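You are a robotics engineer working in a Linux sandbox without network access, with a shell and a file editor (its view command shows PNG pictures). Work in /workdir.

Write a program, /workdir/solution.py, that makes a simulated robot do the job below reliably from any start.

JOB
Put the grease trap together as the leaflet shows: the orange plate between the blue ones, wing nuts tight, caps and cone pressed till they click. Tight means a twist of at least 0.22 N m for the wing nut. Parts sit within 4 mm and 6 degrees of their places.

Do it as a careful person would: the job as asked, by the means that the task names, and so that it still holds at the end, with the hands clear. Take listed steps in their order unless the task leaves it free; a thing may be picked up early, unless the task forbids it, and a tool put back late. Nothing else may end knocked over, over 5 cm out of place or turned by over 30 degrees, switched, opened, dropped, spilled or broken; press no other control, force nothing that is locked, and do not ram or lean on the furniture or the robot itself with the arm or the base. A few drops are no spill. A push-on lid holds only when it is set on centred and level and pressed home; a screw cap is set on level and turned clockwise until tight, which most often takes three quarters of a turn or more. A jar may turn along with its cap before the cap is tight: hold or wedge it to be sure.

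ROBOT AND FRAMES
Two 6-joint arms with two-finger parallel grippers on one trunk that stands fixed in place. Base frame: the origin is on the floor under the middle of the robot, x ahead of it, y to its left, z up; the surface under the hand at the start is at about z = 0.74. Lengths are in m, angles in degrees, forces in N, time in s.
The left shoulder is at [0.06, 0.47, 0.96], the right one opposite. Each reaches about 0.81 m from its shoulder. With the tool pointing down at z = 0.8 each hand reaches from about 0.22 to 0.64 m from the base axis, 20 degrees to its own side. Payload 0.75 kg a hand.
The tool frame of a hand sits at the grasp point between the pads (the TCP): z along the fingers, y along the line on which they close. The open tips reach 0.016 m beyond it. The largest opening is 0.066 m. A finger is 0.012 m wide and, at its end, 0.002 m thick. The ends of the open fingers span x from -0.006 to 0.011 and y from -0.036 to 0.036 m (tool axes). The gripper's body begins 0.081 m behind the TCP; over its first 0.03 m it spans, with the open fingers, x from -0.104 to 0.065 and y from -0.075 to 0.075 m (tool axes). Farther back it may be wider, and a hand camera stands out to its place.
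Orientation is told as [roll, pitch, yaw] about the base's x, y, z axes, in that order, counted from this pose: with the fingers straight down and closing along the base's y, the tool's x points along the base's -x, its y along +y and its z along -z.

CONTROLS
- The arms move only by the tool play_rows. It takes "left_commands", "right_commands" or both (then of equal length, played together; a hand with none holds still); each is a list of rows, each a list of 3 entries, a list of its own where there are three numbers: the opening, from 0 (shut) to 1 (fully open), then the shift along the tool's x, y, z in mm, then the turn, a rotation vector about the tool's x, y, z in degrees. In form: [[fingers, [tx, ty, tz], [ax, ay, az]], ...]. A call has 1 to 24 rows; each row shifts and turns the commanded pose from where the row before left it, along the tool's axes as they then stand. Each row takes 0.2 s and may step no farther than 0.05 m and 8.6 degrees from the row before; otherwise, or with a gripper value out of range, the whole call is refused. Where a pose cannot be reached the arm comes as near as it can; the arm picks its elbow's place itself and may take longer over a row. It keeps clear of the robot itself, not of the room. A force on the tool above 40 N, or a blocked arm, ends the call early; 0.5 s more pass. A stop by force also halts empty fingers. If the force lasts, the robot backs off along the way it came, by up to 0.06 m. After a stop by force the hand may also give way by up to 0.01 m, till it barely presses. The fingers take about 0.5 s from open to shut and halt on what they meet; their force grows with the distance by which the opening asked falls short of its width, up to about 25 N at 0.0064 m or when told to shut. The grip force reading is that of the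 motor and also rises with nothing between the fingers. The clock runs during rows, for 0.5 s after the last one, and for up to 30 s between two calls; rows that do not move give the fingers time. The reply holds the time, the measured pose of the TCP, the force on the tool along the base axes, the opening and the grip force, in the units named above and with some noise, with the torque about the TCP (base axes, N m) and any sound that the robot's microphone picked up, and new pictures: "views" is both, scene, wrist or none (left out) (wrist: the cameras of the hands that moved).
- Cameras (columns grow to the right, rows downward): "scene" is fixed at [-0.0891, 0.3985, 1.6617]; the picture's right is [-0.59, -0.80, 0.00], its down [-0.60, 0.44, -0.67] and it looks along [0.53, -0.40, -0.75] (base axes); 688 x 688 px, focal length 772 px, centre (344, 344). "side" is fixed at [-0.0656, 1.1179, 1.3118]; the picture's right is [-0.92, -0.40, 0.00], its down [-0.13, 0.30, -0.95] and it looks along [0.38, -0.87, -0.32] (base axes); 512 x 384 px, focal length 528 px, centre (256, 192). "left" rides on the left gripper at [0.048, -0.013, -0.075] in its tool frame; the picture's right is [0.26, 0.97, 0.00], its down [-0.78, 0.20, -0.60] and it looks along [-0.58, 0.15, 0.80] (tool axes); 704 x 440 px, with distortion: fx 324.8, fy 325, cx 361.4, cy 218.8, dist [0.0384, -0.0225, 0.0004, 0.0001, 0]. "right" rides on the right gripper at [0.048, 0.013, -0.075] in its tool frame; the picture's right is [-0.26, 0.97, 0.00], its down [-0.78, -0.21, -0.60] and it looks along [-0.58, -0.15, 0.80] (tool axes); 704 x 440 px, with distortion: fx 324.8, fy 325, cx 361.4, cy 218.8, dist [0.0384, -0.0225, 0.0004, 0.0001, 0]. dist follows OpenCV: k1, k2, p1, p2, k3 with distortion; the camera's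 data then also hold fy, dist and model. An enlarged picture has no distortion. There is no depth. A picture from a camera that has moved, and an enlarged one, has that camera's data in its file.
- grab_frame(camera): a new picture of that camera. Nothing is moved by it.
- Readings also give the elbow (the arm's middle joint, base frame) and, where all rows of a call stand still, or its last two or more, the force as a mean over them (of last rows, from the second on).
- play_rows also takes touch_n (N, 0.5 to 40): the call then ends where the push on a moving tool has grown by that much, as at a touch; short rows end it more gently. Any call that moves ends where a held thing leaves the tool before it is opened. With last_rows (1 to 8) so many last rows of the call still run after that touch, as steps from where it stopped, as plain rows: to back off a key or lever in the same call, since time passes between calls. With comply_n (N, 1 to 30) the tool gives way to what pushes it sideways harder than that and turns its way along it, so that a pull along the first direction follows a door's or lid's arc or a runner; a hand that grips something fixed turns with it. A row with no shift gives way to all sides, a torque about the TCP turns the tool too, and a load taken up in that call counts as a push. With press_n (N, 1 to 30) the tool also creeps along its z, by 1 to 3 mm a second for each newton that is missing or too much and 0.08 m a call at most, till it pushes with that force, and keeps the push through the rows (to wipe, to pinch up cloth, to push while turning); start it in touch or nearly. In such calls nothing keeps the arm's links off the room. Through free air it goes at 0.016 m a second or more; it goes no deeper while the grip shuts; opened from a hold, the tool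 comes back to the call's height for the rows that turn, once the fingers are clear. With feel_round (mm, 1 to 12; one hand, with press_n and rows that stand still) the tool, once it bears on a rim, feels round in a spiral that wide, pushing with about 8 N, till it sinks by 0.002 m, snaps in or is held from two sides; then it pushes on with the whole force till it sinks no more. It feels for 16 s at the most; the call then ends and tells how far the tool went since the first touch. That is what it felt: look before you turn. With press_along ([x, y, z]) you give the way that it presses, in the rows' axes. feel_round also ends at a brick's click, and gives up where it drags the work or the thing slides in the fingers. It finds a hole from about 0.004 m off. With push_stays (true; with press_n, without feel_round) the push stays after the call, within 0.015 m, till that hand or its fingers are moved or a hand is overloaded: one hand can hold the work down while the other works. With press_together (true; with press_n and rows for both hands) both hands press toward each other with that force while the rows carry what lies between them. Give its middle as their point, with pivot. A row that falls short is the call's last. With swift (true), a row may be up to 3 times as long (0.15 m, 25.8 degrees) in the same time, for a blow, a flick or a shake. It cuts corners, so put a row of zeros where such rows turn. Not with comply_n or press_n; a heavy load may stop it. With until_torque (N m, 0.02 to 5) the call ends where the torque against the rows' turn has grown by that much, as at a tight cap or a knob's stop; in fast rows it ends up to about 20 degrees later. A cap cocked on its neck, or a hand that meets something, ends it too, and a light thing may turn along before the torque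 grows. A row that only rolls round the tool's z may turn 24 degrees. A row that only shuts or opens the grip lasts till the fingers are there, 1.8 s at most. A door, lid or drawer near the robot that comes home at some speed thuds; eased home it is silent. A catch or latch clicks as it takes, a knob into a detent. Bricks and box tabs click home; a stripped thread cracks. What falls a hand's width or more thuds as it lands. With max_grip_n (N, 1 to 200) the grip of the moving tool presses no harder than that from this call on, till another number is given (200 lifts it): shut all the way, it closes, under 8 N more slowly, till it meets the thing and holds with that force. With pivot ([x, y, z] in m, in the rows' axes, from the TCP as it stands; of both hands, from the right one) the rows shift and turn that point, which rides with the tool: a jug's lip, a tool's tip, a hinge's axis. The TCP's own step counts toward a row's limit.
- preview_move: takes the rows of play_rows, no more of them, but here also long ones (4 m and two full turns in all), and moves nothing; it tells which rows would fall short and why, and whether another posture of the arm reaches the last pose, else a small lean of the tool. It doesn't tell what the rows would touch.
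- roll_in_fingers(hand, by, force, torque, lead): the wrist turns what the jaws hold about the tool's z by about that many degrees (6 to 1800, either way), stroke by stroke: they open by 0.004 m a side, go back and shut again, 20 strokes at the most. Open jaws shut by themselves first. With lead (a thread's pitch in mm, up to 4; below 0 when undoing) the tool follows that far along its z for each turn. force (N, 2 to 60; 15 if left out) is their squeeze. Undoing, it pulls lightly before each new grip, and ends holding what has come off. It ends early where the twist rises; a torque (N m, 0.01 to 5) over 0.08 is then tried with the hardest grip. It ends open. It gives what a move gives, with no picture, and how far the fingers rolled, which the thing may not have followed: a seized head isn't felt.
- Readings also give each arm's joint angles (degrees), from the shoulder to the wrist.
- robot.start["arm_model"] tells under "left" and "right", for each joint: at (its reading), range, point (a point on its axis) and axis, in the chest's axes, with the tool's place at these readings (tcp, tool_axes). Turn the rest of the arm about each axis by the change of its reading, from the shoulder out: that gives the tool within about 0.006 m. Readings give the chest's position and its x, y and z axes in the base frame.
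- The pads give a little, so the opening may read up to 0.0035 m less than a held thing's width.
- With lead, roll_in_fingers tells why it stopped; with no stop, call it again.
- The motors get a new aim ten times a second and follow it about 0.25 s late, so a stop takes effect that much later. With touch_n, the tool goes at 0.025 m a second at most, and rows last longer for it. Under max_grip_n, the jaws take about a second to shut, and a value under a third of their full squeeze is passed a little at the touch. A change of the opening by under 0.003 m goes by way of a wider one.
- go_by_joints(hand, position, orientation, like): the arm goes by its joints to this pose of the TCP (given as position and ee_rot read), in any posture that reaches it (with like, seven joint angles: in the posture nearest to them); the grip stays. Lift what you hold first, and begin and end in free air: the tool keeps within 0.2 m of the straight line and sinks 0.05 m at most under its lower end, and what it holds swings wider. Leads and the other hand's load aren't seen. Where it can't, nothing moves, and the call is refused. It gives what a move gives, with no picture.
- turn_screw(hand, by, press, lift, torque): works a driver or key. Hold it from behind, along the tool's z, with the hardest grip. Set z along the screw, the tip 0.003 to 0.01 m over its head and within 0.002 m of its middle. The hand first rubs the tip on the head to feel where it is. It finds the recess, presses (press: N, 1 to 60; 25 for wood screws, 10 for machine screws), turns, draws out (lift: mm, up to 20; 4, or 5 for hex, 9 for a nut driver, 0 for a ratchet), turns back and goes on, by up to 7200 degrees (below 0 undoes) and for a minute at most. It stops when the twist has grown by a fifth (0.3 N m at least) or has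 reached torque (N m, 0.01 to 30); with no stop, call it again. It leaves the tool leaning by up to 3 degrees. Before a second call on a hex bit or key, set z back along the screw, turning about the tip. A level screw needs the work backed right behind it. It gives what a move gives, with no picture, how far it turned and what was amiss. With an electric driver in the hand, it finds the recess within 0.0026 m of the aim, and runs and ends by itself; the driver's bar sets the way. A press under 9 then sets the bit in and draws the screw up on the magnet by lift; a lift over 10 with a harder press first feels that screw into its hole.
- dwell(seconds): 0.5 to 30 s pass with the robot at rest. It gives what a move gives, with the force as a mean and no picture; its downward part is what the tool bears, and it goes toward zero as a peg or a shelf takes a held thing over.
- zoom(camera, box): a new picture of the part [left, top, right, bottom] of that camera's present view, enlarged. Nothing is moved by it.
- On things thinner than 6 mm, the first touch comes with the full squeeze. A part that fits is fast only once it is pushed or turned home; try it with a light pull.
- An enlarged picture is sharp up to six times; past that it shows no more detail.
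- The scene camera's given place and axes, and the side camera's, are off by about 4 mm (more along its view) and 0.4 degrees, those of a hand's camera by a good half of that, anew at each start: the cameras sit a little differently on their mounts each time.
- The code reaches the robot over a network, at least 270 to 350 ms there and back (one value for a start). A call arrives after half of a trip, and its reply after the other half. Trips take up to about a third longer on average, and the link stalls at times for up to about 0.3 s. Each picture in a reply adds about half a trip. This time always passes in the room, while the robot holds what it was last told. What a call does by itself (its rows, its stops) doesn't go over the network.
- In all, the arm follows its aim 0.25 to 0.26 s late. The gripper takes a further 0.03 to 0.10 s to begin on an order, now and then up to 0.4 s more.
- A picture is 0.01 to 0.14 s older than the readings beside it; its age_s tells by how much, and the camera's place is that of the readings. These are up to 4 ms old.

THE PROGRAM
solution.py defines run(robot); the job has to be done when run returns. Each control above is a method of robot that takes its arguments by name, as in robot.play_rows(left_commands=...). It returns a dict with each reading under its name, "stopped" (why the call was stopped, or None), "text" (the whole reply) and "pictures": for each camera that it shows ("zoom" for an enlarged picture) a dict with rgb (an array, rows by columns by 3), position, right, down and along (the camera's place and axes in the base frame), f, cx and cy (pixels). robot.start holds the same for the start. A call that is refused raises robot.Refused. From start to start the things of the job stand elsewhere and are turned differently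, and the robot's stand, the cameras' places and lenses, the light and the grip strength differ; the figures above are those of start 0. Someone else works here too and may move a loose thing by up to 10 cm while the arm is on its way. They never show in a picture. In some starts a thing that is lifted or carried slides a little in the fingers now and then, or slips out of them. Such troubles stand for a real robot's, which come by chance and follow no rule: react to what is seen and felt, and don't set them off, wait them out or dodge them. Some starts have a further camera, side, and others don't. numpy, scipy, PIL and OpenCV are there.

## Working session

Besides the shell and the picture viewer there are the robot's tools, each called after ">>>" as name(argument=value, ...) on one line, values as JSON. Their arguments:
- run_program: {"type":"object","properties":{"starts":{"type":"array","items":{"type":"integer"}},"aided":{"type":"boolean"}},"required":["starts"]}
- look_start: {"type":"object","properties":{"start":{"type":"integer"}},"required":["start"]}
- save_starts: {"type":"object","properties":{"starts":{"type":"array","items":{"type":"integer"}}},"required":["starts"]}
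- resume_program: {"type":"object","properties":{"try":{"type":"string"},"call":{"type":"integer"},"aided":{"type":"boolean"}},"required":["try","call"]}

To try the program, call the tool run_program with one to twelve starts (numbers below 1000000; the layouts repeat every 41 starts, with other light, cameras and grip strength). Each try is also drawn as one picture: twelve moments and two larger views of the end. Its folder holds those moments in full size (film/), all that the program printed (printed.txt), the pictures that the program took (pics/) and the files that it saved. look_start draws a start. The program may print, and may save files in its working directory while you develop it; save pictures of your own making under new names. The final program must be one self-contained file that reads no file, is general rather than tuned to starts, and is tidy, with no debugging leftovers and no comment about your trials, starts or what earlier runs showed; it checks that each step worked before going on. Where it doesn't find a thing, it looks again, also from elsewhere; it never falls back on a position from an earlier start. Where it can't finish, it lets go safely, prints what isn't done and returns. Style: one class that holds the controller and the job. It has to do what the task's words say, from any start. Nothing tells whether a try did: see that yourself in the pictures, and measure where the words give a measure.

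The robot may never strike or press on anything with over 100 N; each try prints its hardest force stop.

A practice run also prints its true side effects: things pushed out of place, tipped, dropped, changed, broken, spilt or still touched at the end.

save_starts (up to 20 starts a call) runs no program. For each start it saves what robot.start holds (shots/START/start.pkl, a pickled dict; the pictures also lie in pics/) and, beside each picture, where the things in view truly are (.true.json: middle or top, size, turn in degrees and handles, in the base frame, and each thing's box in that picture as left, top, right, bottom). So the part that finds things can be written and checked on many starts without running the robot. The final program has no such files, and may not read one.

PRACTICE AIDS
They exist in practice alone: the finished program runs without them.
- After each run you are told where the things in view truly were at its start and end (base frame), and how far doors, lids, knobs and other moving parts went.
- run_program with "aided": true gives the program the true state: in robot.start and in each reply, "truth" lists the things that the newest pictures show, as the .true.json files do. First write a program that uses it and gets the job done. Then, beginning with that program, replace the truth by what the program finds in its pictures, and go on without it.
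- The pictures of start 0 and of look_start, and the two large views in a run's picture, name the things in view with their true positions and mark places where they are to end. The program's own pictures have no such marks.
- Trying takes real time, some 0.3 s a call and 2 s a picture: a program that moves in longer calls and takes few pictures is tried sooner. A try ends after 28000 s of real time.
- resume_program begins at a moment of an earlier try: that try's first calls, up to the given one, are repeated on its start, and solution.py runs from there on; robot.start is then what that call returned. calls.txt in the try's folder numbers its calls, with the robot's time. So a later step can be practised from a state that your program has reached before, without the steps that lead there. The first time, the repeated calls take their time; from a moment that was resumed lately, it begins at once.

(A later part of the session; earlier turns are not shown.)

```bash
cd /workdir; sed -n '/SHIFT/,$p' runs/019_start1/log.txt | cut -c1-185
```

```text
[20 t55 r119] SHIFT basket left [0.42 0.31 0.74] tilt 0
[20 t55 r119] TAKE basket left tilt 0 cost 0.1
[22 t70 r136]  drive l 44 to [0.33 0.12 0.99] miss [ 0.09  1.38 -5.3 ] [0.7 0.5 0.1] F [-2.5  3.   0.1] op 66.2 {'rest': 2}
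[23 t70 r139] picture v015_left.jpg
[23 t70 r139]    tank       ok  m0.74 n333 s8 step [-3.07 -4.74 10.52] [-2.41 -2.28  0.64] | est-true [ 8.4  -5.59  0.3 ] yaw 0 lean 0.0/0
[23 t70 r139]    rack       ok  m0.76 n265 s7 step [-1.57  1.59  1.99] [ 0.19 -0.07  0.17] | est-true [ 8.66 -5.64  0.21] yaw -0 lean 0.0/0
[24 t74 r144]  drive l 11 to [0.45 0.19 0.86] miss [-1.31 -1.29 -0.65] [-0.3  0.1 -0.2] F [ 0.1 -0.3  2.9] op 66.2 {'rest': 2}
[25 t74 r146] picture v016_left.jpg
[25 t74 r146]    tank       ok  m0.75 n204 s5 step [-0.13 -0.3   4.23] [-0.29  0.06  0.25] | est-true [ 8.6  -6.06  0.12] yaw -0 lean 0.0/0
[25 t74 r146]    rack       ok  m0.78 n213 s4 step [-0.14 -0.52 -1.19] [-0.08  0.04 -0.02] | est-true [ 8.85 -5.86  0.07] yaw -0 lean 0.0/0
[25 t74 r147]    basket     ok  m0.66 n409 s9 step [-0.25  0.15  0.82] [ 0.03 -0.07 -0.4 ] | est-true [ 8.24 -5.91  0.75] yaw 0 lean 0.1/0
[26 t77 r150]  drive l  3 to [0.45 0.19 0.83] miss [-0.37 -0.22  0.53] [-0.2 -0.2 -0.2] F [ 0.  -1.5  3.3] op 26.0 
[27 t79 r153]  drive l  3 to [0.45 0.19 0.81] miss [ 1.62  0.54 -0.14] [ 0.3 -0.3  0.3] F [ 1.7 -0.2  3.4] op 26.0 
[28 t80 r154]  drive l  1 to [0.45 0.19 0.81] miss [-0.42  0.17  0.05] [ 0.1  0.3 -0.1] F [ 2.2 -2.6 -3.8] op 26.0 
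[29 t82 r156]  opening 0 [11.4]
[30 t84 r160]  drive l  4 to [0.45 0.19 0.84] miss [-0.53  1.22 -2.75] [ 0.3  0.3 -0. ] F [ 1.4 -0.2 -6.1] op 11.4 {'rest': 2}
[31 t84 r163] picture v017_left.jpg
[31 t84 r164]    rack       ok  m0.79 n176 s1 step [-0.28 -0.01  0.23] [ 0.06 -0.12  0.07] | est-true [ 8.82 -5.91 -0.05] yaw -0 lean 0.0/0
[31 t84 r164]    basket     ok  m0.67 n327 s4 step [ 0.17  0.3  -2.32] [-0.96 -0.53 -0.09] | est-true [ 8.7  -6.09 -0.69] yaw 0 lean 0.9/0
[32 t88 r170]  drive l 10 to [0.42 0.3  0.84] miss [ 0.95 -0.02  1.83] [ 0.1 -0.3  0.2] F [ 9.3 -4.  -4. ] op 11.4 {'rest': 2}
[33 t88 r173] picture v018_left.jpg
[33 t88 r173]    tank       ok  m0.85 n39 s3 step [-0.25 -0.81  2.94] [-0.21 -0.54  0.  ] | est-true [ 8.65 -5.93  0.12] yaw 0 lean 0.0/0
[33 t88 r173]    rack       ok  m0.77 n229 s6 step [-1.18  0.31 -2.19] [-0.1   0.42  0.18] | est-true [ 8.66 -5.92 -0.06] yaw -0 lean 0.0/0
[33 t88 r173]    basket     ok  m0.75 n328 s5 step [ 0.26 -0.14 -0.45] [ 0.02 -0.13  0.16] | est-true [10.06 -5.61 -0.48] yaw 0 lean 0.5/2
[34 t91 r178]  drive l  3 to [0.42 0.3  0.82] miss [-0.06 -1.2   3.  ] [-0.5 -0.4 -0.1] F [ 1.3 -1.   2.4] op 11.4 
[35 t92 r180]  drive l  1 to [0.42 0.3  0.82] miss [-0.59  0.76 -0.53] [ 0.1 -0.  -0.2] F [-7.5  4.4 -0.6] op 11.4 {'free': False}
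[36 t94 r182]  drive l  1 to [0.42 0.3  0.81] miss [-1.22  0.97 -0.49] [ 0.3  0.4 -0.1] F [-5.6  3.4  2.4] op 11.4 {'free': False}
[37 t95 r185]  drive l  1 to [0.42 0.3  0.81] miss [1.47 0.16 1.53] [-0.1 -0.4 -0.2] F [ 2.2 -1.1  5.4] op 11.4 {'free': False}
[38 t96 r187]  drive l  1 to [0.42 0.3  0.81] miss [2.05 0.75 3.51] [-0.1 -0.4 -0.1] F [-1.8  1.5 12.1] op 11.4 {'free': False}
[39 t97 r189]  drive l  1 to [0.42 0.3  0.8 ] miss [2.56 0.56 6.25] [-0.2 -0.7 -0.1] F [-1.   0.9 20.9] op 11.4 {'free': False}
[40 t99 r192]  drive l  1 to [0.43 0.31 0.81] miss [-0.    0.08  0.38] [-0.1 -0.1 -0.1] F [ 0.3 -1.3  5.6] op 11.4 {'free': False}
[41 t100 r194]  opening 20.4 [20.1]
[42 t102 r196]  drive l  4 to [0.43 0.31 0.83] miss [-0.73  0.89 -3.06] [0.3 0.4 0.1] F [ 0.6 -0.6 -6.8] op 20.1 
[43 t104 r198]  drive l  3 to [0.43 0.31 0.86] miss [ 1.48 -0.08  0.91] [-0.2 -0.3 -0.1] F [ 4.  -1.  -4.5] op 65.3 {'rest': 2}
[44 t104 r201] picture v019_left.jpg
[44 t104 r201]    tank       ok  m0.87 n82 s3 step [ 0.79 -1.11 -0.2 ] [-0.06  0.09  0.19] | est-true [ 8.77 -6.14  0.12] yaw 0 lean 0.0/0
[44 t104 r201]    rack       ok  m0.74 n241 s4 step [0.25 0.53 0.08] [-0.01  0.17 -0.18] | est-true [ 8.74 -5.88 -0.04] yaw -0 lean 0.0/0
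[44 t104 r202]    basket     ok  m0.75 n396 s25 step [-2.69 -1.39  0.32] [-0.61  0.59 -0.16] | est-true [ 8.86 -4.46 -0.15] yaw -0 lean 0.3/0
[44 t104 r204] SHIFT pipe right [ 0.33 -0.69  0.74] tilt 10
[44 t104 r204] TAKE pipe right tilt 10 cost 0.1
[46 t117 r219]  drive l 35 to [0.1  0.67 0.96] miss [0.33 0.35 2.93] [ 0.4  0.1 -0.3] F [ 0.9  6.5 -0.3] op 65.3 {'rest': 2}
[48 t124 r230]  drive r 25 to [ 0.33 -0.12  0.99] miss [-0.31  0.02 -5.2 ] [-0.5  0.6  0. ] F [-7.1 -7.8 -2.4] op 66.0 {'rest': 2}
[49 t124 r232] picture v020_right.jpg
[49 t124 r233]    tank       ok  m0.73 n477 s4 step [-5.97  8.54  4.23] [ 1.79 -0.76 -2.29] | est-true [ 9.06 -5.65 -0.  ] yaw -0 lean 0.0/0
[49 t124 r233]    lid        ok  m0.81 n266 s3 step [-0.99 -0.77  1.37] [-0.11 -0.02 -0.02] | est-true [ 9.25 -6.47  0.45] yaw -0 lean 0.0/0
[49 t124 r233]    rack       ok  m0.79 n61 s1 step [-0.35  0.09 -0.37] [-0.    0.    0.05] 
[50 t129 r238]  drive r  9 to [0.4  0.01 0.88] miss [-1.08  0.14 -3.04] [-0.   0.3 -0.3] F [ -6.5 -10.7  -0.8] op 66.0 {'rest': 2}
[51 t129 r240] picture v021_right.jpg
[51 t129 r240]    tank       ok  m0.88 n135 s2 step [ 0.15 -1.69  1.33] [-0.22 -0.36 -0.21] | est-true [ 8.97 -5.55  0.04] yaw -0 lean 0.0/0
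[51 t129 r241]    rack       ok  m0.79 n245 s1 step [-0.66  0.35 -0.01] [-0.04  0.02  0.06] | est-true [ 9.28 -5.52  0.08] yaw -0 lean 0.0/0
[51 t129 r241]    pipe       ok  m0.65 n305 s11 step [ 0.65 -1.74 -1.14] [ 0.05 -0.04  0.05] | est-true [ 8.54 -5.93 -0.01] yaw 58 lean 0.0/0
[52 t132 r244]  drive r  3 to [0.4  0.01 0.85] miss [ 0.4  -1.5  -0.65] [-0.6 -0.3  0.3] F [-0.3  0.6  2.4] op 44.9 
[53 t134 r246]  drive r  2 to [0.4  0.01 0.83] miss [0.65 0.36 0.63] [ 0.3  0.3 -0.2] F [0.4 1.3 3.5] op 44.9 
[54 t135 r248]  opening 0 [31.1]
[55 t137 r252]  drive r  4 to [0.4  0.01 0.86] miss [-0.17 -0.64 -1.8 ] [-0.  -0.   0.1] F [ 1.1 -0.2 -6.3] op 31.1 {'rest': 2}
[56 t137 r254] picture v022_right.jpg
[56 t137 r254]    tank       ok  m0.89 n102 s1 step [-0.15 -0.1   1.08] [-0.05 -0.12 -0.12] | est-true [ 8.64 -5.38  0.24] yaw -0 lean 0.0/0
[56 t137 r255]    rack       ok  m0.79 n211 s0 step [-0.41  0.18  0.01] [-0.    0.01  0.04] | est-true [ 9.04 -5.47  0.19] yaw -0 lean 0.0/0
[56 t137 r255]    pipe       ok  m0.62 n346 s1 step [ 0.56  0.03 -0.72] [-0.64 -0.1   0.33] | est-true [ 8.81 -5.93 -1.19] yaw 58 lean 0.6/0
[58 t150 r278]  drive r 45 to [ 0.33 -0.69  0.86] miss [ 0.14 -2.83  5.74] [-0.8 -0.8 -0. ] F [ 1.2 -0.5  3.7] op 31.1 {'rest': 2}
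[59 t150 r282] picture v023_right.jpg
[59 t150 r282]    lid        ok  m0.61 n67 s3 step [-3.56  2.32 -3.18] [-0.18  0.3  -0.17] | est-true [ 8.35 -6.38  0.48] yaw -0 lean 0.0/0
[59 t150 r283]    pipe       ok  m0.62 n342 s0 step [ 0.05 -0.03 -0.05] [ 0.07 -0.    0.05] | est-true [ 5.88 -5.99  0.22] yaw 59 lean 1.2/1
[60 t154 r289]  drive r  4 to [ 0.33 -0.69  0.84] miss [ 0.3  -0.65  1.22] [-0.3 -0.1 -0.1] F [ 1.2 -0.8  3.9] op 31.1 
[61 t155 r291]  drive r  1 to [ 0.33 -0.69  0.83] miss [ 0.62 -0.71  0.39] [-0.1 -0.1 -0. ] F [ 0.6 -1.   4. ] op 31.1 {'free': False}
[62 t156 r294]  drive r  1 to [ 0.33 -0.69  0.83] miss [ 1.02 -0.32  0.97] [-0.1 -0.1 -0.1] F [ 1.6 -0.4  3.1] op 31.1 {'free': False}
[63 t158 r297]  drive r  1 to [ 0.33 -0.69  0.83] miss [ 2.64 -1.81  3.21] [-0.4 -0.5 -0.2] F [-0.3  0.6 11.3] op 31.1 {'free': False}
[64 t159 r300]  drive r  1 to [ 0.33 -0.69  0.82] miss [ 3.57 -2.59  6.15] [-0.7 -0.9 -0.2] F [-3.2  2.7 16.9] op 31.1 {'free': False}
[65 t160 r303]  drive r  1 to [ 0.33 -0.69  0.83] miss [ 0.21 -0.08  0.5 ] [ 0.1 -0.1  0. ] F [ 0.9 -0.4  0.8] op 31.1 {'free': False}
[66 t162 r305]  opening 39.0 [38.9]
[67 t164 r307]  drive r  4 to [ 0.33 -0.69  0.85] miss [ 0.49  1.79 -2.78] [0.2 0.2 0.1] F [ 0.  -0.9 -6. ] op 38.9 
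[68 t165 r310]  drive r  3 to [ 0.33 -0.69  0.88] miss [0.27 1.09 0.28] [-0.1 -0.1 -0.1] F [ 0.2 -0.4 -6.8] op 66.2 {'rest': 2}
[69 t165 r312] picture v024_right.jpg
[69 t165 r313]    lid        ok  m0.74 n71 s2 step [ 0.69 -0.18 -0.26] [-0.13  0.12 -0.33] | est-true [ 8.36 -6.35  0.49] yaw -0 lean 0.0/0
[69 t165 r314]    pipe       ok  m0.60 n312 s2 step [-3.27  1.91 -0.51] [ 0.25 -0.1   0.43] | est-true [ 7.99 -7.67  0.55] yaw 58 lean 0.0/0
[69 t165 r320] SHIFT cap right [ 0.48 -0.27  0.74] tilt 20
[69 t165 r320] TAKE cap right tilt 20 cost 0.9
[72 t187 r344]  drive r 41 to [ 0.4  -0.07  0.81] miss [ 0.83  0.42 -2.89] [-0.7  0.5  0. ] F [-0.3 -0.1  3.7] op 66.2 {'rest': 2}
[73 t187 r347] picture v025_right.jpg
[73 t187 r347]    tank       ok  m0.95 n44 s1 step [-1.2   0.06 -0.99] [-0.06  0.27  0.17] | est-true [ 9.22 -5.47  0.26] yaw -0 lean 0.0/0
[73 t187 r347]    cap        ok  m0.90 n108 s0 step [-0.   -0.18 -0.22] [ 0.02  0.02 -0.31] | est-true [ 9.31 -5.58  0.23] yaw 0 lean 0.0/0
[73 t187 r347]    cone       ok  m0.78 n135 s1 step [ 0.05 -0.03 -0.09] [-0.13 -0.11 -0.49] | est-true [ 8.84 -6.22 -0.03] yaw 17 lean 0.0/0
[73 t187 r348]    nut in     ok  m0.85 n152 s1 step [ 0.06 -0.14  0.26] [-0.09  0.03  0.04] | est-true [ 9.37 -6.08 -0.12] yaw 1 lean 0.0/0
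[74 t190 r350]  drive r  3 to [ 0.4  -0.07  0.78] miss [ 0.03 -1.62 -2.05] [-0.3  0.1 -0.3] F [2.2 2.6 1.7] op 54.9 
[75 t191 r353]  drive r  2 to [ 0.4  -0.07  0.76] miss [ 0.47 -0.78  0.16] [-0.1  0.1 -0.4] F [-5.1 -7.1  3.5] op 54.9 
[76 t193 r356]  opening 0 [39.8]
[77 t196 r361]  drive r  5 to [ 0.4  -0.07  0.79] miss [-0.16  1.31  1.86] [ 0.5  0.  -0.1] F [ 1.9  2.1 -5. ] op 39.8 {'rest': 2}
[78 t196 r363] picture v026_right.jpg
[78 t196 r363]    tank       ok  m0.91 n48 s4 step [ 0.51 -1.36 -0.8 ] [-0.29  0.3  -0.17] | est-true [ 9.2  -5.56  0.26] yaw -0 lean 0.0/0
[78 t196 r363]    cap        ok  m0.94 n117 s2 step [ 1.1  -0.36 -0.2 ] [0.92 0.8  0.  ] | est-true [ 8.25 -5.38 -0.36] yaw -0 lean 1.8/1
[81 t211 r397]  drive r 42 to [ 0.49 -0.28  0.79] miss [ 0.43 -0.25 -0.39] [-0.2  0.1 -0.4] F [2.1 1.  2.5] op 39.8 {'rest': 2}
[82 t211 r399] picture v027_right.jpg
[82 t211 r400]    tank       ok  m0.72 n112 s18 step [-2.85 -3.71  2.84] [ 0.24 -0.11  0.06] | est-true [ 8.98 -5.69  0.3 ] yaw -0 lean 0.0/0
[82 t211 r400]    lid        BAD m0.88 n136 s32 step [ 1.15  2.41 -2.06] [-0.03 -0.16 -0.04] | est-true [ 9.29 -6.75  0.5 ] yaw -0 lean 0.0/0
[82 t211 r400]    cap        ok  m0.92 n117 s0 step [-0.06 -0.06 -0.03] [ 0.    0.11 -0.01] | est-true [11.02 -3.82 -2.2 ] yaw -1 lean 0.7/1
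[83 t214 r405]  drive r  3 to [ 0.49 -0.28  0.76] miss [-0.68 -0.49  2.51] [ 0.1  0.  -0. ] F [2.  1.2 3.2] op 39.8 
[84 t215 r408]  drive r  1 to [ 0.49 -0.28  0.76] miss [-0.58 -1.55 -0.79] [-0.3 -0.2  0.3] F [-5.5 -2.8  3.1] op 39.8 {'free': False}
[85 t216 r410]  drive r  1 to [ 0.49 -0.28  0.76] miss [-1.7  -1.37 -1.43] [-0.2  0.1  0.4] F [-6.8 -1.7  3.4] op 39.8 {'free': False}
[86 t217 r412]  drive r  1 to [ 0.49 -0.28  0.76] miss [ 0.27 -0.47  1.05] [-0.1 -0.1  0.3] F [-6.5 -2.4  6.7] op 39.8 {'free': False}
[87 t219 r415]  drive r  1 to [ 0.49 -0.28  0.75] miss [1.93 0.37 3.92] [ 0.1 -0.5  0. ] F [ 0.7 -1.4  9.6] op 39.8 {'free': False}
[88 t220 r418]  drive r  1 to [ 0.49 -0.28  0.75] miss [2.12 0.38 6.53] [ 0.2 -0.5  0. ] F [-5.9 -2.9 14.6] op 39.8 {'free': False}
[89 t221 r420]  drive r  1 to [ 0.49 -0.28  0.76] miss [0.1  0.19 0.29] [-0.  -0.1  0.2] F [6.9 2.3 1.3] op 39.8 {'free': False}
[90 t223 r422]  opening 48.8 [48.7]
[91 t225 r425]  drive r  5 to [ 0.49 -0.28  0.78] miss [-1.05 -2.73 -3.05] [-0.6 -0.   0.5] F [ 0.6  0.  -4.9] op 48.7 
[92 t227 r427]  drive r  3 to [ 0.49 -0.28  0.8 ] miss [0.54 0.55 0.57] [-0.  -0.2 -0.1] F [ 1.8  0.1 -5.5] op 65.8 {'rest': 2}
[93 t227 r430] picture v028_right.jpg
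[93 t227 r430]    tank       ok  m0.71 n122 s19 step [-1.25 -1.82  4.22] [0.25 0.14 0.15] | est-true [ 8.9  -5.76  0.34] yaw -0 lean 0.0/0
[93 t227 r430]    lid        BAD m0.27 n244 s3 step [ 1.48 -0.01 -0.7 ] [ 0.02 -0.09  0.05] | est-true [ 9.16 -6.77  0.5 ] yaw -0 lean 0.0/0
[93 t227 r430]    cap        ok  m0.80 n107 s23 step [-0.72  0.33 -3.3 ] [ 0.13 -0.57 -0.06] | est-true [10.38 -3.97 -0.28] yaw -1 lean 0.0/0
```

```bash
cd /workdir && ls && wc -l src/*.py dev/*.py
```

```text
dev
pics
runs
shots
solution.py
src
start0
tmp
    19 src/0_head.py
   101 src/a_geometry.py
    99 src/b_arm.py
    86 src/c_mesh.py
    70 src/d_parts.py
   210 src/e_vision.py
   150 src/e_where.py
   357 src/f_plan.py
   254 src/g_core.py
    95 src/h_look.py
    91 src/i_find.py
   134 src/j_handle.py
    43 src/k_job.py
    36 dev/bundle.py
    76 dev/devjob.py
    28 dev/kin.py
    59 dev/lab.py
    36 dev/lib.py
    53 dev/shapes.py
    19 dev/tour.py
  2016 total
```

```bash
cd /workdir && cat src/0_head.py src/a_geometry.py src/b_arm.py src/c_mesh.py
```

```text
"""Puts the grease trap together with two soft arms and their cameras."""
import math
from functools import lru_cache
from itertools import islice
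from types import SimpleNamespace as Record

import cv2
import numpy as np
from scipy.linalg import block_diag
from scipy.spatial import ConvexHull, cKDTree
from scipy.spatial.transform import Rotation

BENCH = 0.74
NOTHING, STEEL, GREY, WHITE, BLACK, YELLOW, BLUE, ORANGE, GREEN, RED, WOOD, PAPER = range(12)
PAINTS = np.array([(125, 125, 127), (125, 125, 123), (120, 120, 125), (230, 230, 226), (38, 38, 38),
                   (215, 175, 35), (50, 100, 190), (215, 100, 35), (60, 120, 75), (230, 55, 45), (140, 105, 65),
                   (215, 208, 195)], np.float32)


# ---------------------------------------------------------------- rigid motions

def rx(deg):
    c, s = math.cos(math.radians(deg)), math.sin(math.radians(deg))
    return np.array([[1, 0, 0], [0, c, -s], [0, s, c]])


def ry(deg):
    c, s = math.cos(math.radians(deg)), math.sin(math.radians(deg))
    return np.array([[c, 0, s], [0, 1, 0], [-s, 0, c]])


def rz(deg):
    c, s = math.cos(math.radians(deg)), math.sin(math.radians(deg))
    return np.array([[c, -s, 0], [s, c, 0], [0, 0, 1]])


def frame(at=(0, 0, 0), axes=None):
    T = np.eye(4)
    T[:3, 3] = at
    if axes is not None:
        T[:3, :3] = axes
    return T


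def inv(T):
    return frame(-T[:3, :3].T @ T[:3, 3], T[:3, :3].T)


def apply(T, points):
    return np.asarray(points, float) @ T[:3, :3].T + T[:3, 3]


def shifted(T, by):
    return frame(T[:3, 3] + by, T[:3, :3])


def lifted(T, by):
    return shifted(T, [0, 0, by])


def distance(A, B):
    return float(np.linalg.norm(A[:3, 3] - B[:3, 3]))


def rotation(vector):
    return cv2.Rodrigues(np.asarray(vector, float))[0]


def turn_of(R):
    return Rotation.from_matrix(R).as_rotvec()


def twist(step, pivot):
    """The motion that shifts by step[:3] and turns by step[3:] (radians) about the pivot."""
    R = rotation(step[3:])
    return frame(pivot - R @ pivot + step[:3], R)


def difference(A, B):
    """The shift and turn (radians), in base axes, that bring B onto A."""
    return np.r_[A[:3, 3] - B[:3, 3], turn_of(A[:3, :3] @ B[:3, :3].T)]


def blend(A, B, share):
    return twist(difference(B, A) * share, A[:3, 3]) @ A


def eased(count):
    """Shares up to 1 that start and end gently."""
    return 0.5 - 0.5 * np.cos(np.pi * np.arange(1, count + 1) / count)


def level_pose(seen, local):
    """The pose on the bench that brings two local points nearest to where they are seen."""
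    seen, local = np.array(seen), np.array(local)
    turn = rz(np.degrees(math.atan2(*(seen[1] - seen[0])[1::-1]) - math.atan2(*(local[1] - local[0])[1::-1])))
    return frame([*(seen.mean(0) - turn @ local.mean(0))[:2], BENCH], turn)


def heading(T):
    return math.degrees(math.atan2(T[1, 0], T[0, 0]))


def lean_of(T):
    return math.degrees(math.acos(np.clip(T[2, 2], -1, 1)))


def wrap(deg, period=360.0):
    return (deg + period / 2) % period - period / 2


def spread(shift, turn):
    """Standard deviations of a pose (m, degrees; one number or one per axis) as a 6 x 6 root."""
    return np.diag(np.r_[np.broadcast_to(shift, 3), np.radians(np.broadcast_to(turn, 3))])


def carried(pose, pivot):
    """Turns a small shift and turn in a pose's own frame into one in base axes about the pivot."""
    R = pose[:3, :3]
    return np.block([[R, np.cross(np.eye(3), pose[:3, 3] - pivot) @ R], [np.zeros((3, 3)), R]])
# ---------------------------------------------------------------- the arms

HANDS = ("left", "right")
SIDE = {"left": 1, "right": -1}
OTHER = {"left": "right", "right": "left"}
SHOULDER = {"left": np.array([0.06, 0.47, 0.96]), "right": np.array([0.06, -0.47, 0.96])}
UPPER_ARM, FOREARM, HAND_LENGTH, REACH, WIDEST = np.array([0.06, 0, 0.3]), 0.3, 0.1997, 0.597, 0.066
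LIMITS = np.array([(-170, 170), (-100, 68), (4, 172), (-170, 170), (12, 123), (-171, 171)])
STIFFNESS = np.array([43, 265, 227, 10.4, 37, 10.4])
SLUGGISH = np.array([0, 0, 0, 2.5, 0, 0])
DOWN = np.diag([-1.0, 1, -1])
FLANGE = ry(90)
LOCAL_ERROR = spread(0.0009, 0.28)


def chain(hand, q):
    """The tool's pose at these joint angles (degrees), and a point on and the direction of each axis."""
    waist = rz(q[0])
    upper = waist @ ry(q[1])
    fore = upper @ ry(q[2] - 90)
    rolled = fore @ rx(q[3])
    bent = rolled @ ry(q[4])
    shoulder = SHOULDER[hand]
    elbow = shoulder + upper @ UPPER_ARM
    wrist = elbow + fore[:, 0] * FOREARM
    return Record(tool=frame(wrist + bent[:, 0] * HAND_LENGTH, bent @ rx(q[5]) @ FLANGE), links=(upper, fore, rolled),
                  points=np.array([shoulder, shoulder, elbow, elbow, wrist, wrist]),
                  axes=np.array([waist[:, 2], upper[:, 1], fore[:, 1], fore[:, 0], bent[:, 1], bent[:, 0]]))


def wrist_of(hand, tool):
    return tool[:3, 3] - tool[:3, 2] * HAND_LENGTH - SHOULDER[hand]


def joints_for(hand, tool):
    """Joint angles with the elbow up; the arm is stretched toward a pose that lies too far."""
    wrist, upper = wrist_of(hand, tool), np.linalg.norm(UPPER_ARM)
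    bend = math.acos(np.clip((wrist @ wrist - upper ** 2 - FOREARM ** 2) / (2 * upper * FOREARM), -1, 1))
    crook = math.atan2(UPPER_ARM[0], UPPER_ARM[2])
    lift = (math.atan2(math.hypot(wrist[0], wrist[1]), wrist[2]) - crook
            - math.atan2(FOREARM * math.sin(bend), upper + FOREARM * math.cos(bend)))
    waist, lift, bend = np.degrees([math.atan2(wrist[1], wrist[0]), lift, bend + crook])
    M = (rz(waist) @ ry(lift + bend - 90)).T @ tool[:3, :3] @ FLANGE.T
    return np.r_[waist, lift, bend, np.degrees([math.atan2(M[1, 0], -M[2, 0]), math.acos(np.clip(M[0, 0], -1, 1)),
                                                math.atan2(M[0, 1], M[0, 2])])]


def jacobian(arm):
    return np.c_[np.cross(arm.axes, arm.tool[:3, 3] - arm.points), arm.axes].T


def weight_torques(arm):
    """Rough torques (N m) that the arm's own weight puts on its joints."""
    masses = ((8, (arm.points[1] + arm.points[2]) / 2, 2), (7, (arm.points[2] + arm.points[4]) / 2, 3),
              (9, apply(arm.tool, [-0.015, 0, -0.1]), 6))
    return sum(np.sum(arm.axes * np.cross(at - arm.points, [0, 0, -weight]), 1) * (np.arange(6) < carried)
               for weight, at, carried in masses)


def attitude(azimuth, tilt=0.0):
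    """Tool axes with the fingers closing level, across `azimuth`, and their tips swung out along it."""
    return rz(azimuth) @ ry(-tilt) @ DOWN


def drawn_in(hand, tool, reach=0.603):
    """The pose, drawn level toward the shoulder if it lies too far."""
    wrist = wrist_of(hand, tool)
    far, most = math.hypot(wrist[0], wrist[1]), math.sqrt(max(reach ** 2 - wrist[2] ** 2, 0.01))
    return shifted(tool, wrist * [1, 1, 0] * min(most / far - 1, 0))


def corners(x, y, z):
    return np.array([(a, b, c) for a in x for b in y for c in z]) / 1000


BLADE = np.vstack([corners((-27.5, 24.4), (7, 33), [-59]), corners((-1.3, 8.7), (0, 0.8), [16.5])])


def finger_pieces(opening):
    """Both fingers as convex pieces in the tool's frame: the blades first, then their roots."""
    knuckle = np.vstack([corners([17.6 + 10 * math.cos(a)], (7, 27), [-48.8 + 10 * math.sin(a)])
                         for a in np.radians(np.arange(-30, 151, 30))])
    return [(piece + [0, opening / 2, 0]) * [1, k, 1]
            for piece in (BLADE, knuckle, corners((-28, 21.5), (7, 27), (-74, -48))) for k in (1, -1)]


def body_pieces(hand):
    """The gripper's rail, its two camera housings and its motor, in the tool's frame."""
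    return [corners((-33, 33), (-75, 75), (-112, -78)), corners((-108, -30), (-26, 26), (-145, -85)),
            corners((28, 68), np.array([-35, 9]) * SIDE[hand], (-108, -66)), corners((-32, 32), (-34, 34), (-220, -110))]


def link_pieces(arm):
    """The upper arm and forearm as boxes in the base frame."""
    upper, fore, rolled = arm.links
    return [apply(frame(arm.points[1], upper), corners((-30, 30), (-55, 55), (-90, 330))),
            apply(frame(arm.points[2], upper), corners((-90, 30), (-55, 55), (-32, 32))),
            apply(frame(arm.points[2], fore), corners((-25, 200), (-52, 52), (-30, 30))),
            apply(frame(arm.points[4], rolled), corners((-120, 20), (-36, 36), (-28, 28)))]
# ---------------------------------------------------------------- meshes (given in mm)

def loft(rings, paint):
    """A closed solid through rings of points that run anticlockwise about the way they are stacked."""
    rings = np.array(rings, float) / 1000
    m, n = rings.shape[:2]
    faces = []
    for i in range(m - 1):
        for j in range(n):
            a, b = i * n + j, i * n + (j + 1) % n
            faces += [(a, b, b + n), (a, b + n, a + n)]
    top = (m - 1) * n
    for j in range(1, n - 1):
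        faces += [(0, j + 1, j), (top, top + j, top + j + 1)]
    return rings.reshape(-1, 3), np.array(faces), paint


def prism(outline, axis, low, high, paint):
    """A convex outline over the two axes that follow `axis`, drawn out along it."""
    outline = np.array(outline, float)
    if cv2.contourArea(outline.astype(np.float32), True) < 0:
        outline = outline[::-1]
    rings = [np.roll(np.c_[np.full(len(outline), h), outline], axis, 1) for h in sorted((low, high))]
    return loft(rings, paint)


def slab(x, y, z, paint):
    return prism([(x[0], y[0]), (x[1], y[0]), (x[1], y[1]), (x[0], y[1])], 2, *z, paint)


def lathe(profile, paint, x=0.0, sides=32):
    """A round solid about an upright axis; the (radius, height) profile runs up outside, down inside."""
    a = np.arange(sides) * 2 * np.pi / sides
    return loft([np.c_[x + r * np.cos(a), r * np.sin(a), np.full(sides, z)] for r, z in profile], paint)


def tub(profile, paint):
    """A box with round corners through (half length, half width, corner radius, height) rings."""
    a = np.radians(np.repeat([0, 90, 180, 270], 4) + np.tile([0, 30, 60, 90], 4))
    sx, sy = np.repeat([1, -1, -1, 1], 4), np.repeat([1, 1, -1, -1], 4)
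    return loft([np.c_[sx * (x - r) + r * np.cos(a), sy * (y - r) + r * np.sin(a), np.full(16, z)]
                 for x, y, r, z in profile], paint)


def rounded(x, y, corner, z, radius, angles):
    """Rings for a tub's edge that is rounded about this height, at angles counted up from the outside."""
    return [(x - inset, y - inset, max(corner - inset, 0.1), z + radius * math.sin(a))
            for a in np.radians(angles) for inset in [radius * (1 - math.cos(a))]]


def block(x, y, z, radius, paint):
    """A box with round edges."""
    return tub(rounded(x, y, radius, z[0] + radius, radius, (-90, -60, -30, 0))
               + rounded(x, y, radius, z[1] - radius, radius, (0, 30, 60, 90)), paint)


def surface(points, faces, step):
    """Points spread over triangles, about `step` apart."""
    corner = points[faces]
    area = np.linalg.norm(np.cross(corner[:, 1] - corner[:, 0], corner[:, 2] - corner[:, 0]), axis=1) / 2
    corner = np.repeat(corner, (4 * area / step ** 2).astype(int) + 2, 0)
    shares = np.random.default_rng(0).dirichlet([0.7] * 3, len(corner))
    cloud = np.vstack([points, np.einsum("nk,nkc->nc", shares, corner)])
    return cloud[np.unique(np.rint(cloud / step).astype(int) @ [1, 2000, 2000 ** 2], return_index=True)[1]]


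def mesh(*solids):
    """Joins solids, and lists their edges with the two faces that meet in each."""
    starts = np.cumsum([0] + [len(s[0]) for s in solids])
    points = np.vstack([s[0] for s in solids])
    faces = np.vstack([s[1] + k for s, k in zip(solids, starts)])
    paints = np.concatenate([np.full(len(s[1]), s[2]) for s in solids])
    corner = points[faces]
    normals = np.cross(corner[:, 1] - corner[:, 0], corner[:, 2] - corner[:, 0])
    normals /= np.linalg.norm(normals, axis=1, keepdims=True) + 1e-15
    ends = np.sort(np.stack([faces, np.roll(faces, -1, 1)], 2).reshape(-1, 2), 1)
    order = np.lexsort(ends.T)
    ends, beside = ends[order][::2], (order // 3).reshape(-1, 2)
    bend = np.sum(normals[beside[:, 0]] * normals[beside[:, 1]], 1)
    real = bend < 0.9999
    return Record(points=points, faces=faces, paints=paints, normals=normals,
                  ends=ends[real], beside=beside[real], sharp=bend[real] < 0.8,
                  low=points.min(0), high=points.max(0), middle=(points.min(0) + points.max(0)) / 2,
                  radius=np.linalg.norm(points[:, :2], axis=1).max(),
                  cloud=surface(points, faces, 0.01), tree=cKDTree(surface(points, faces, 0.002)))
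```

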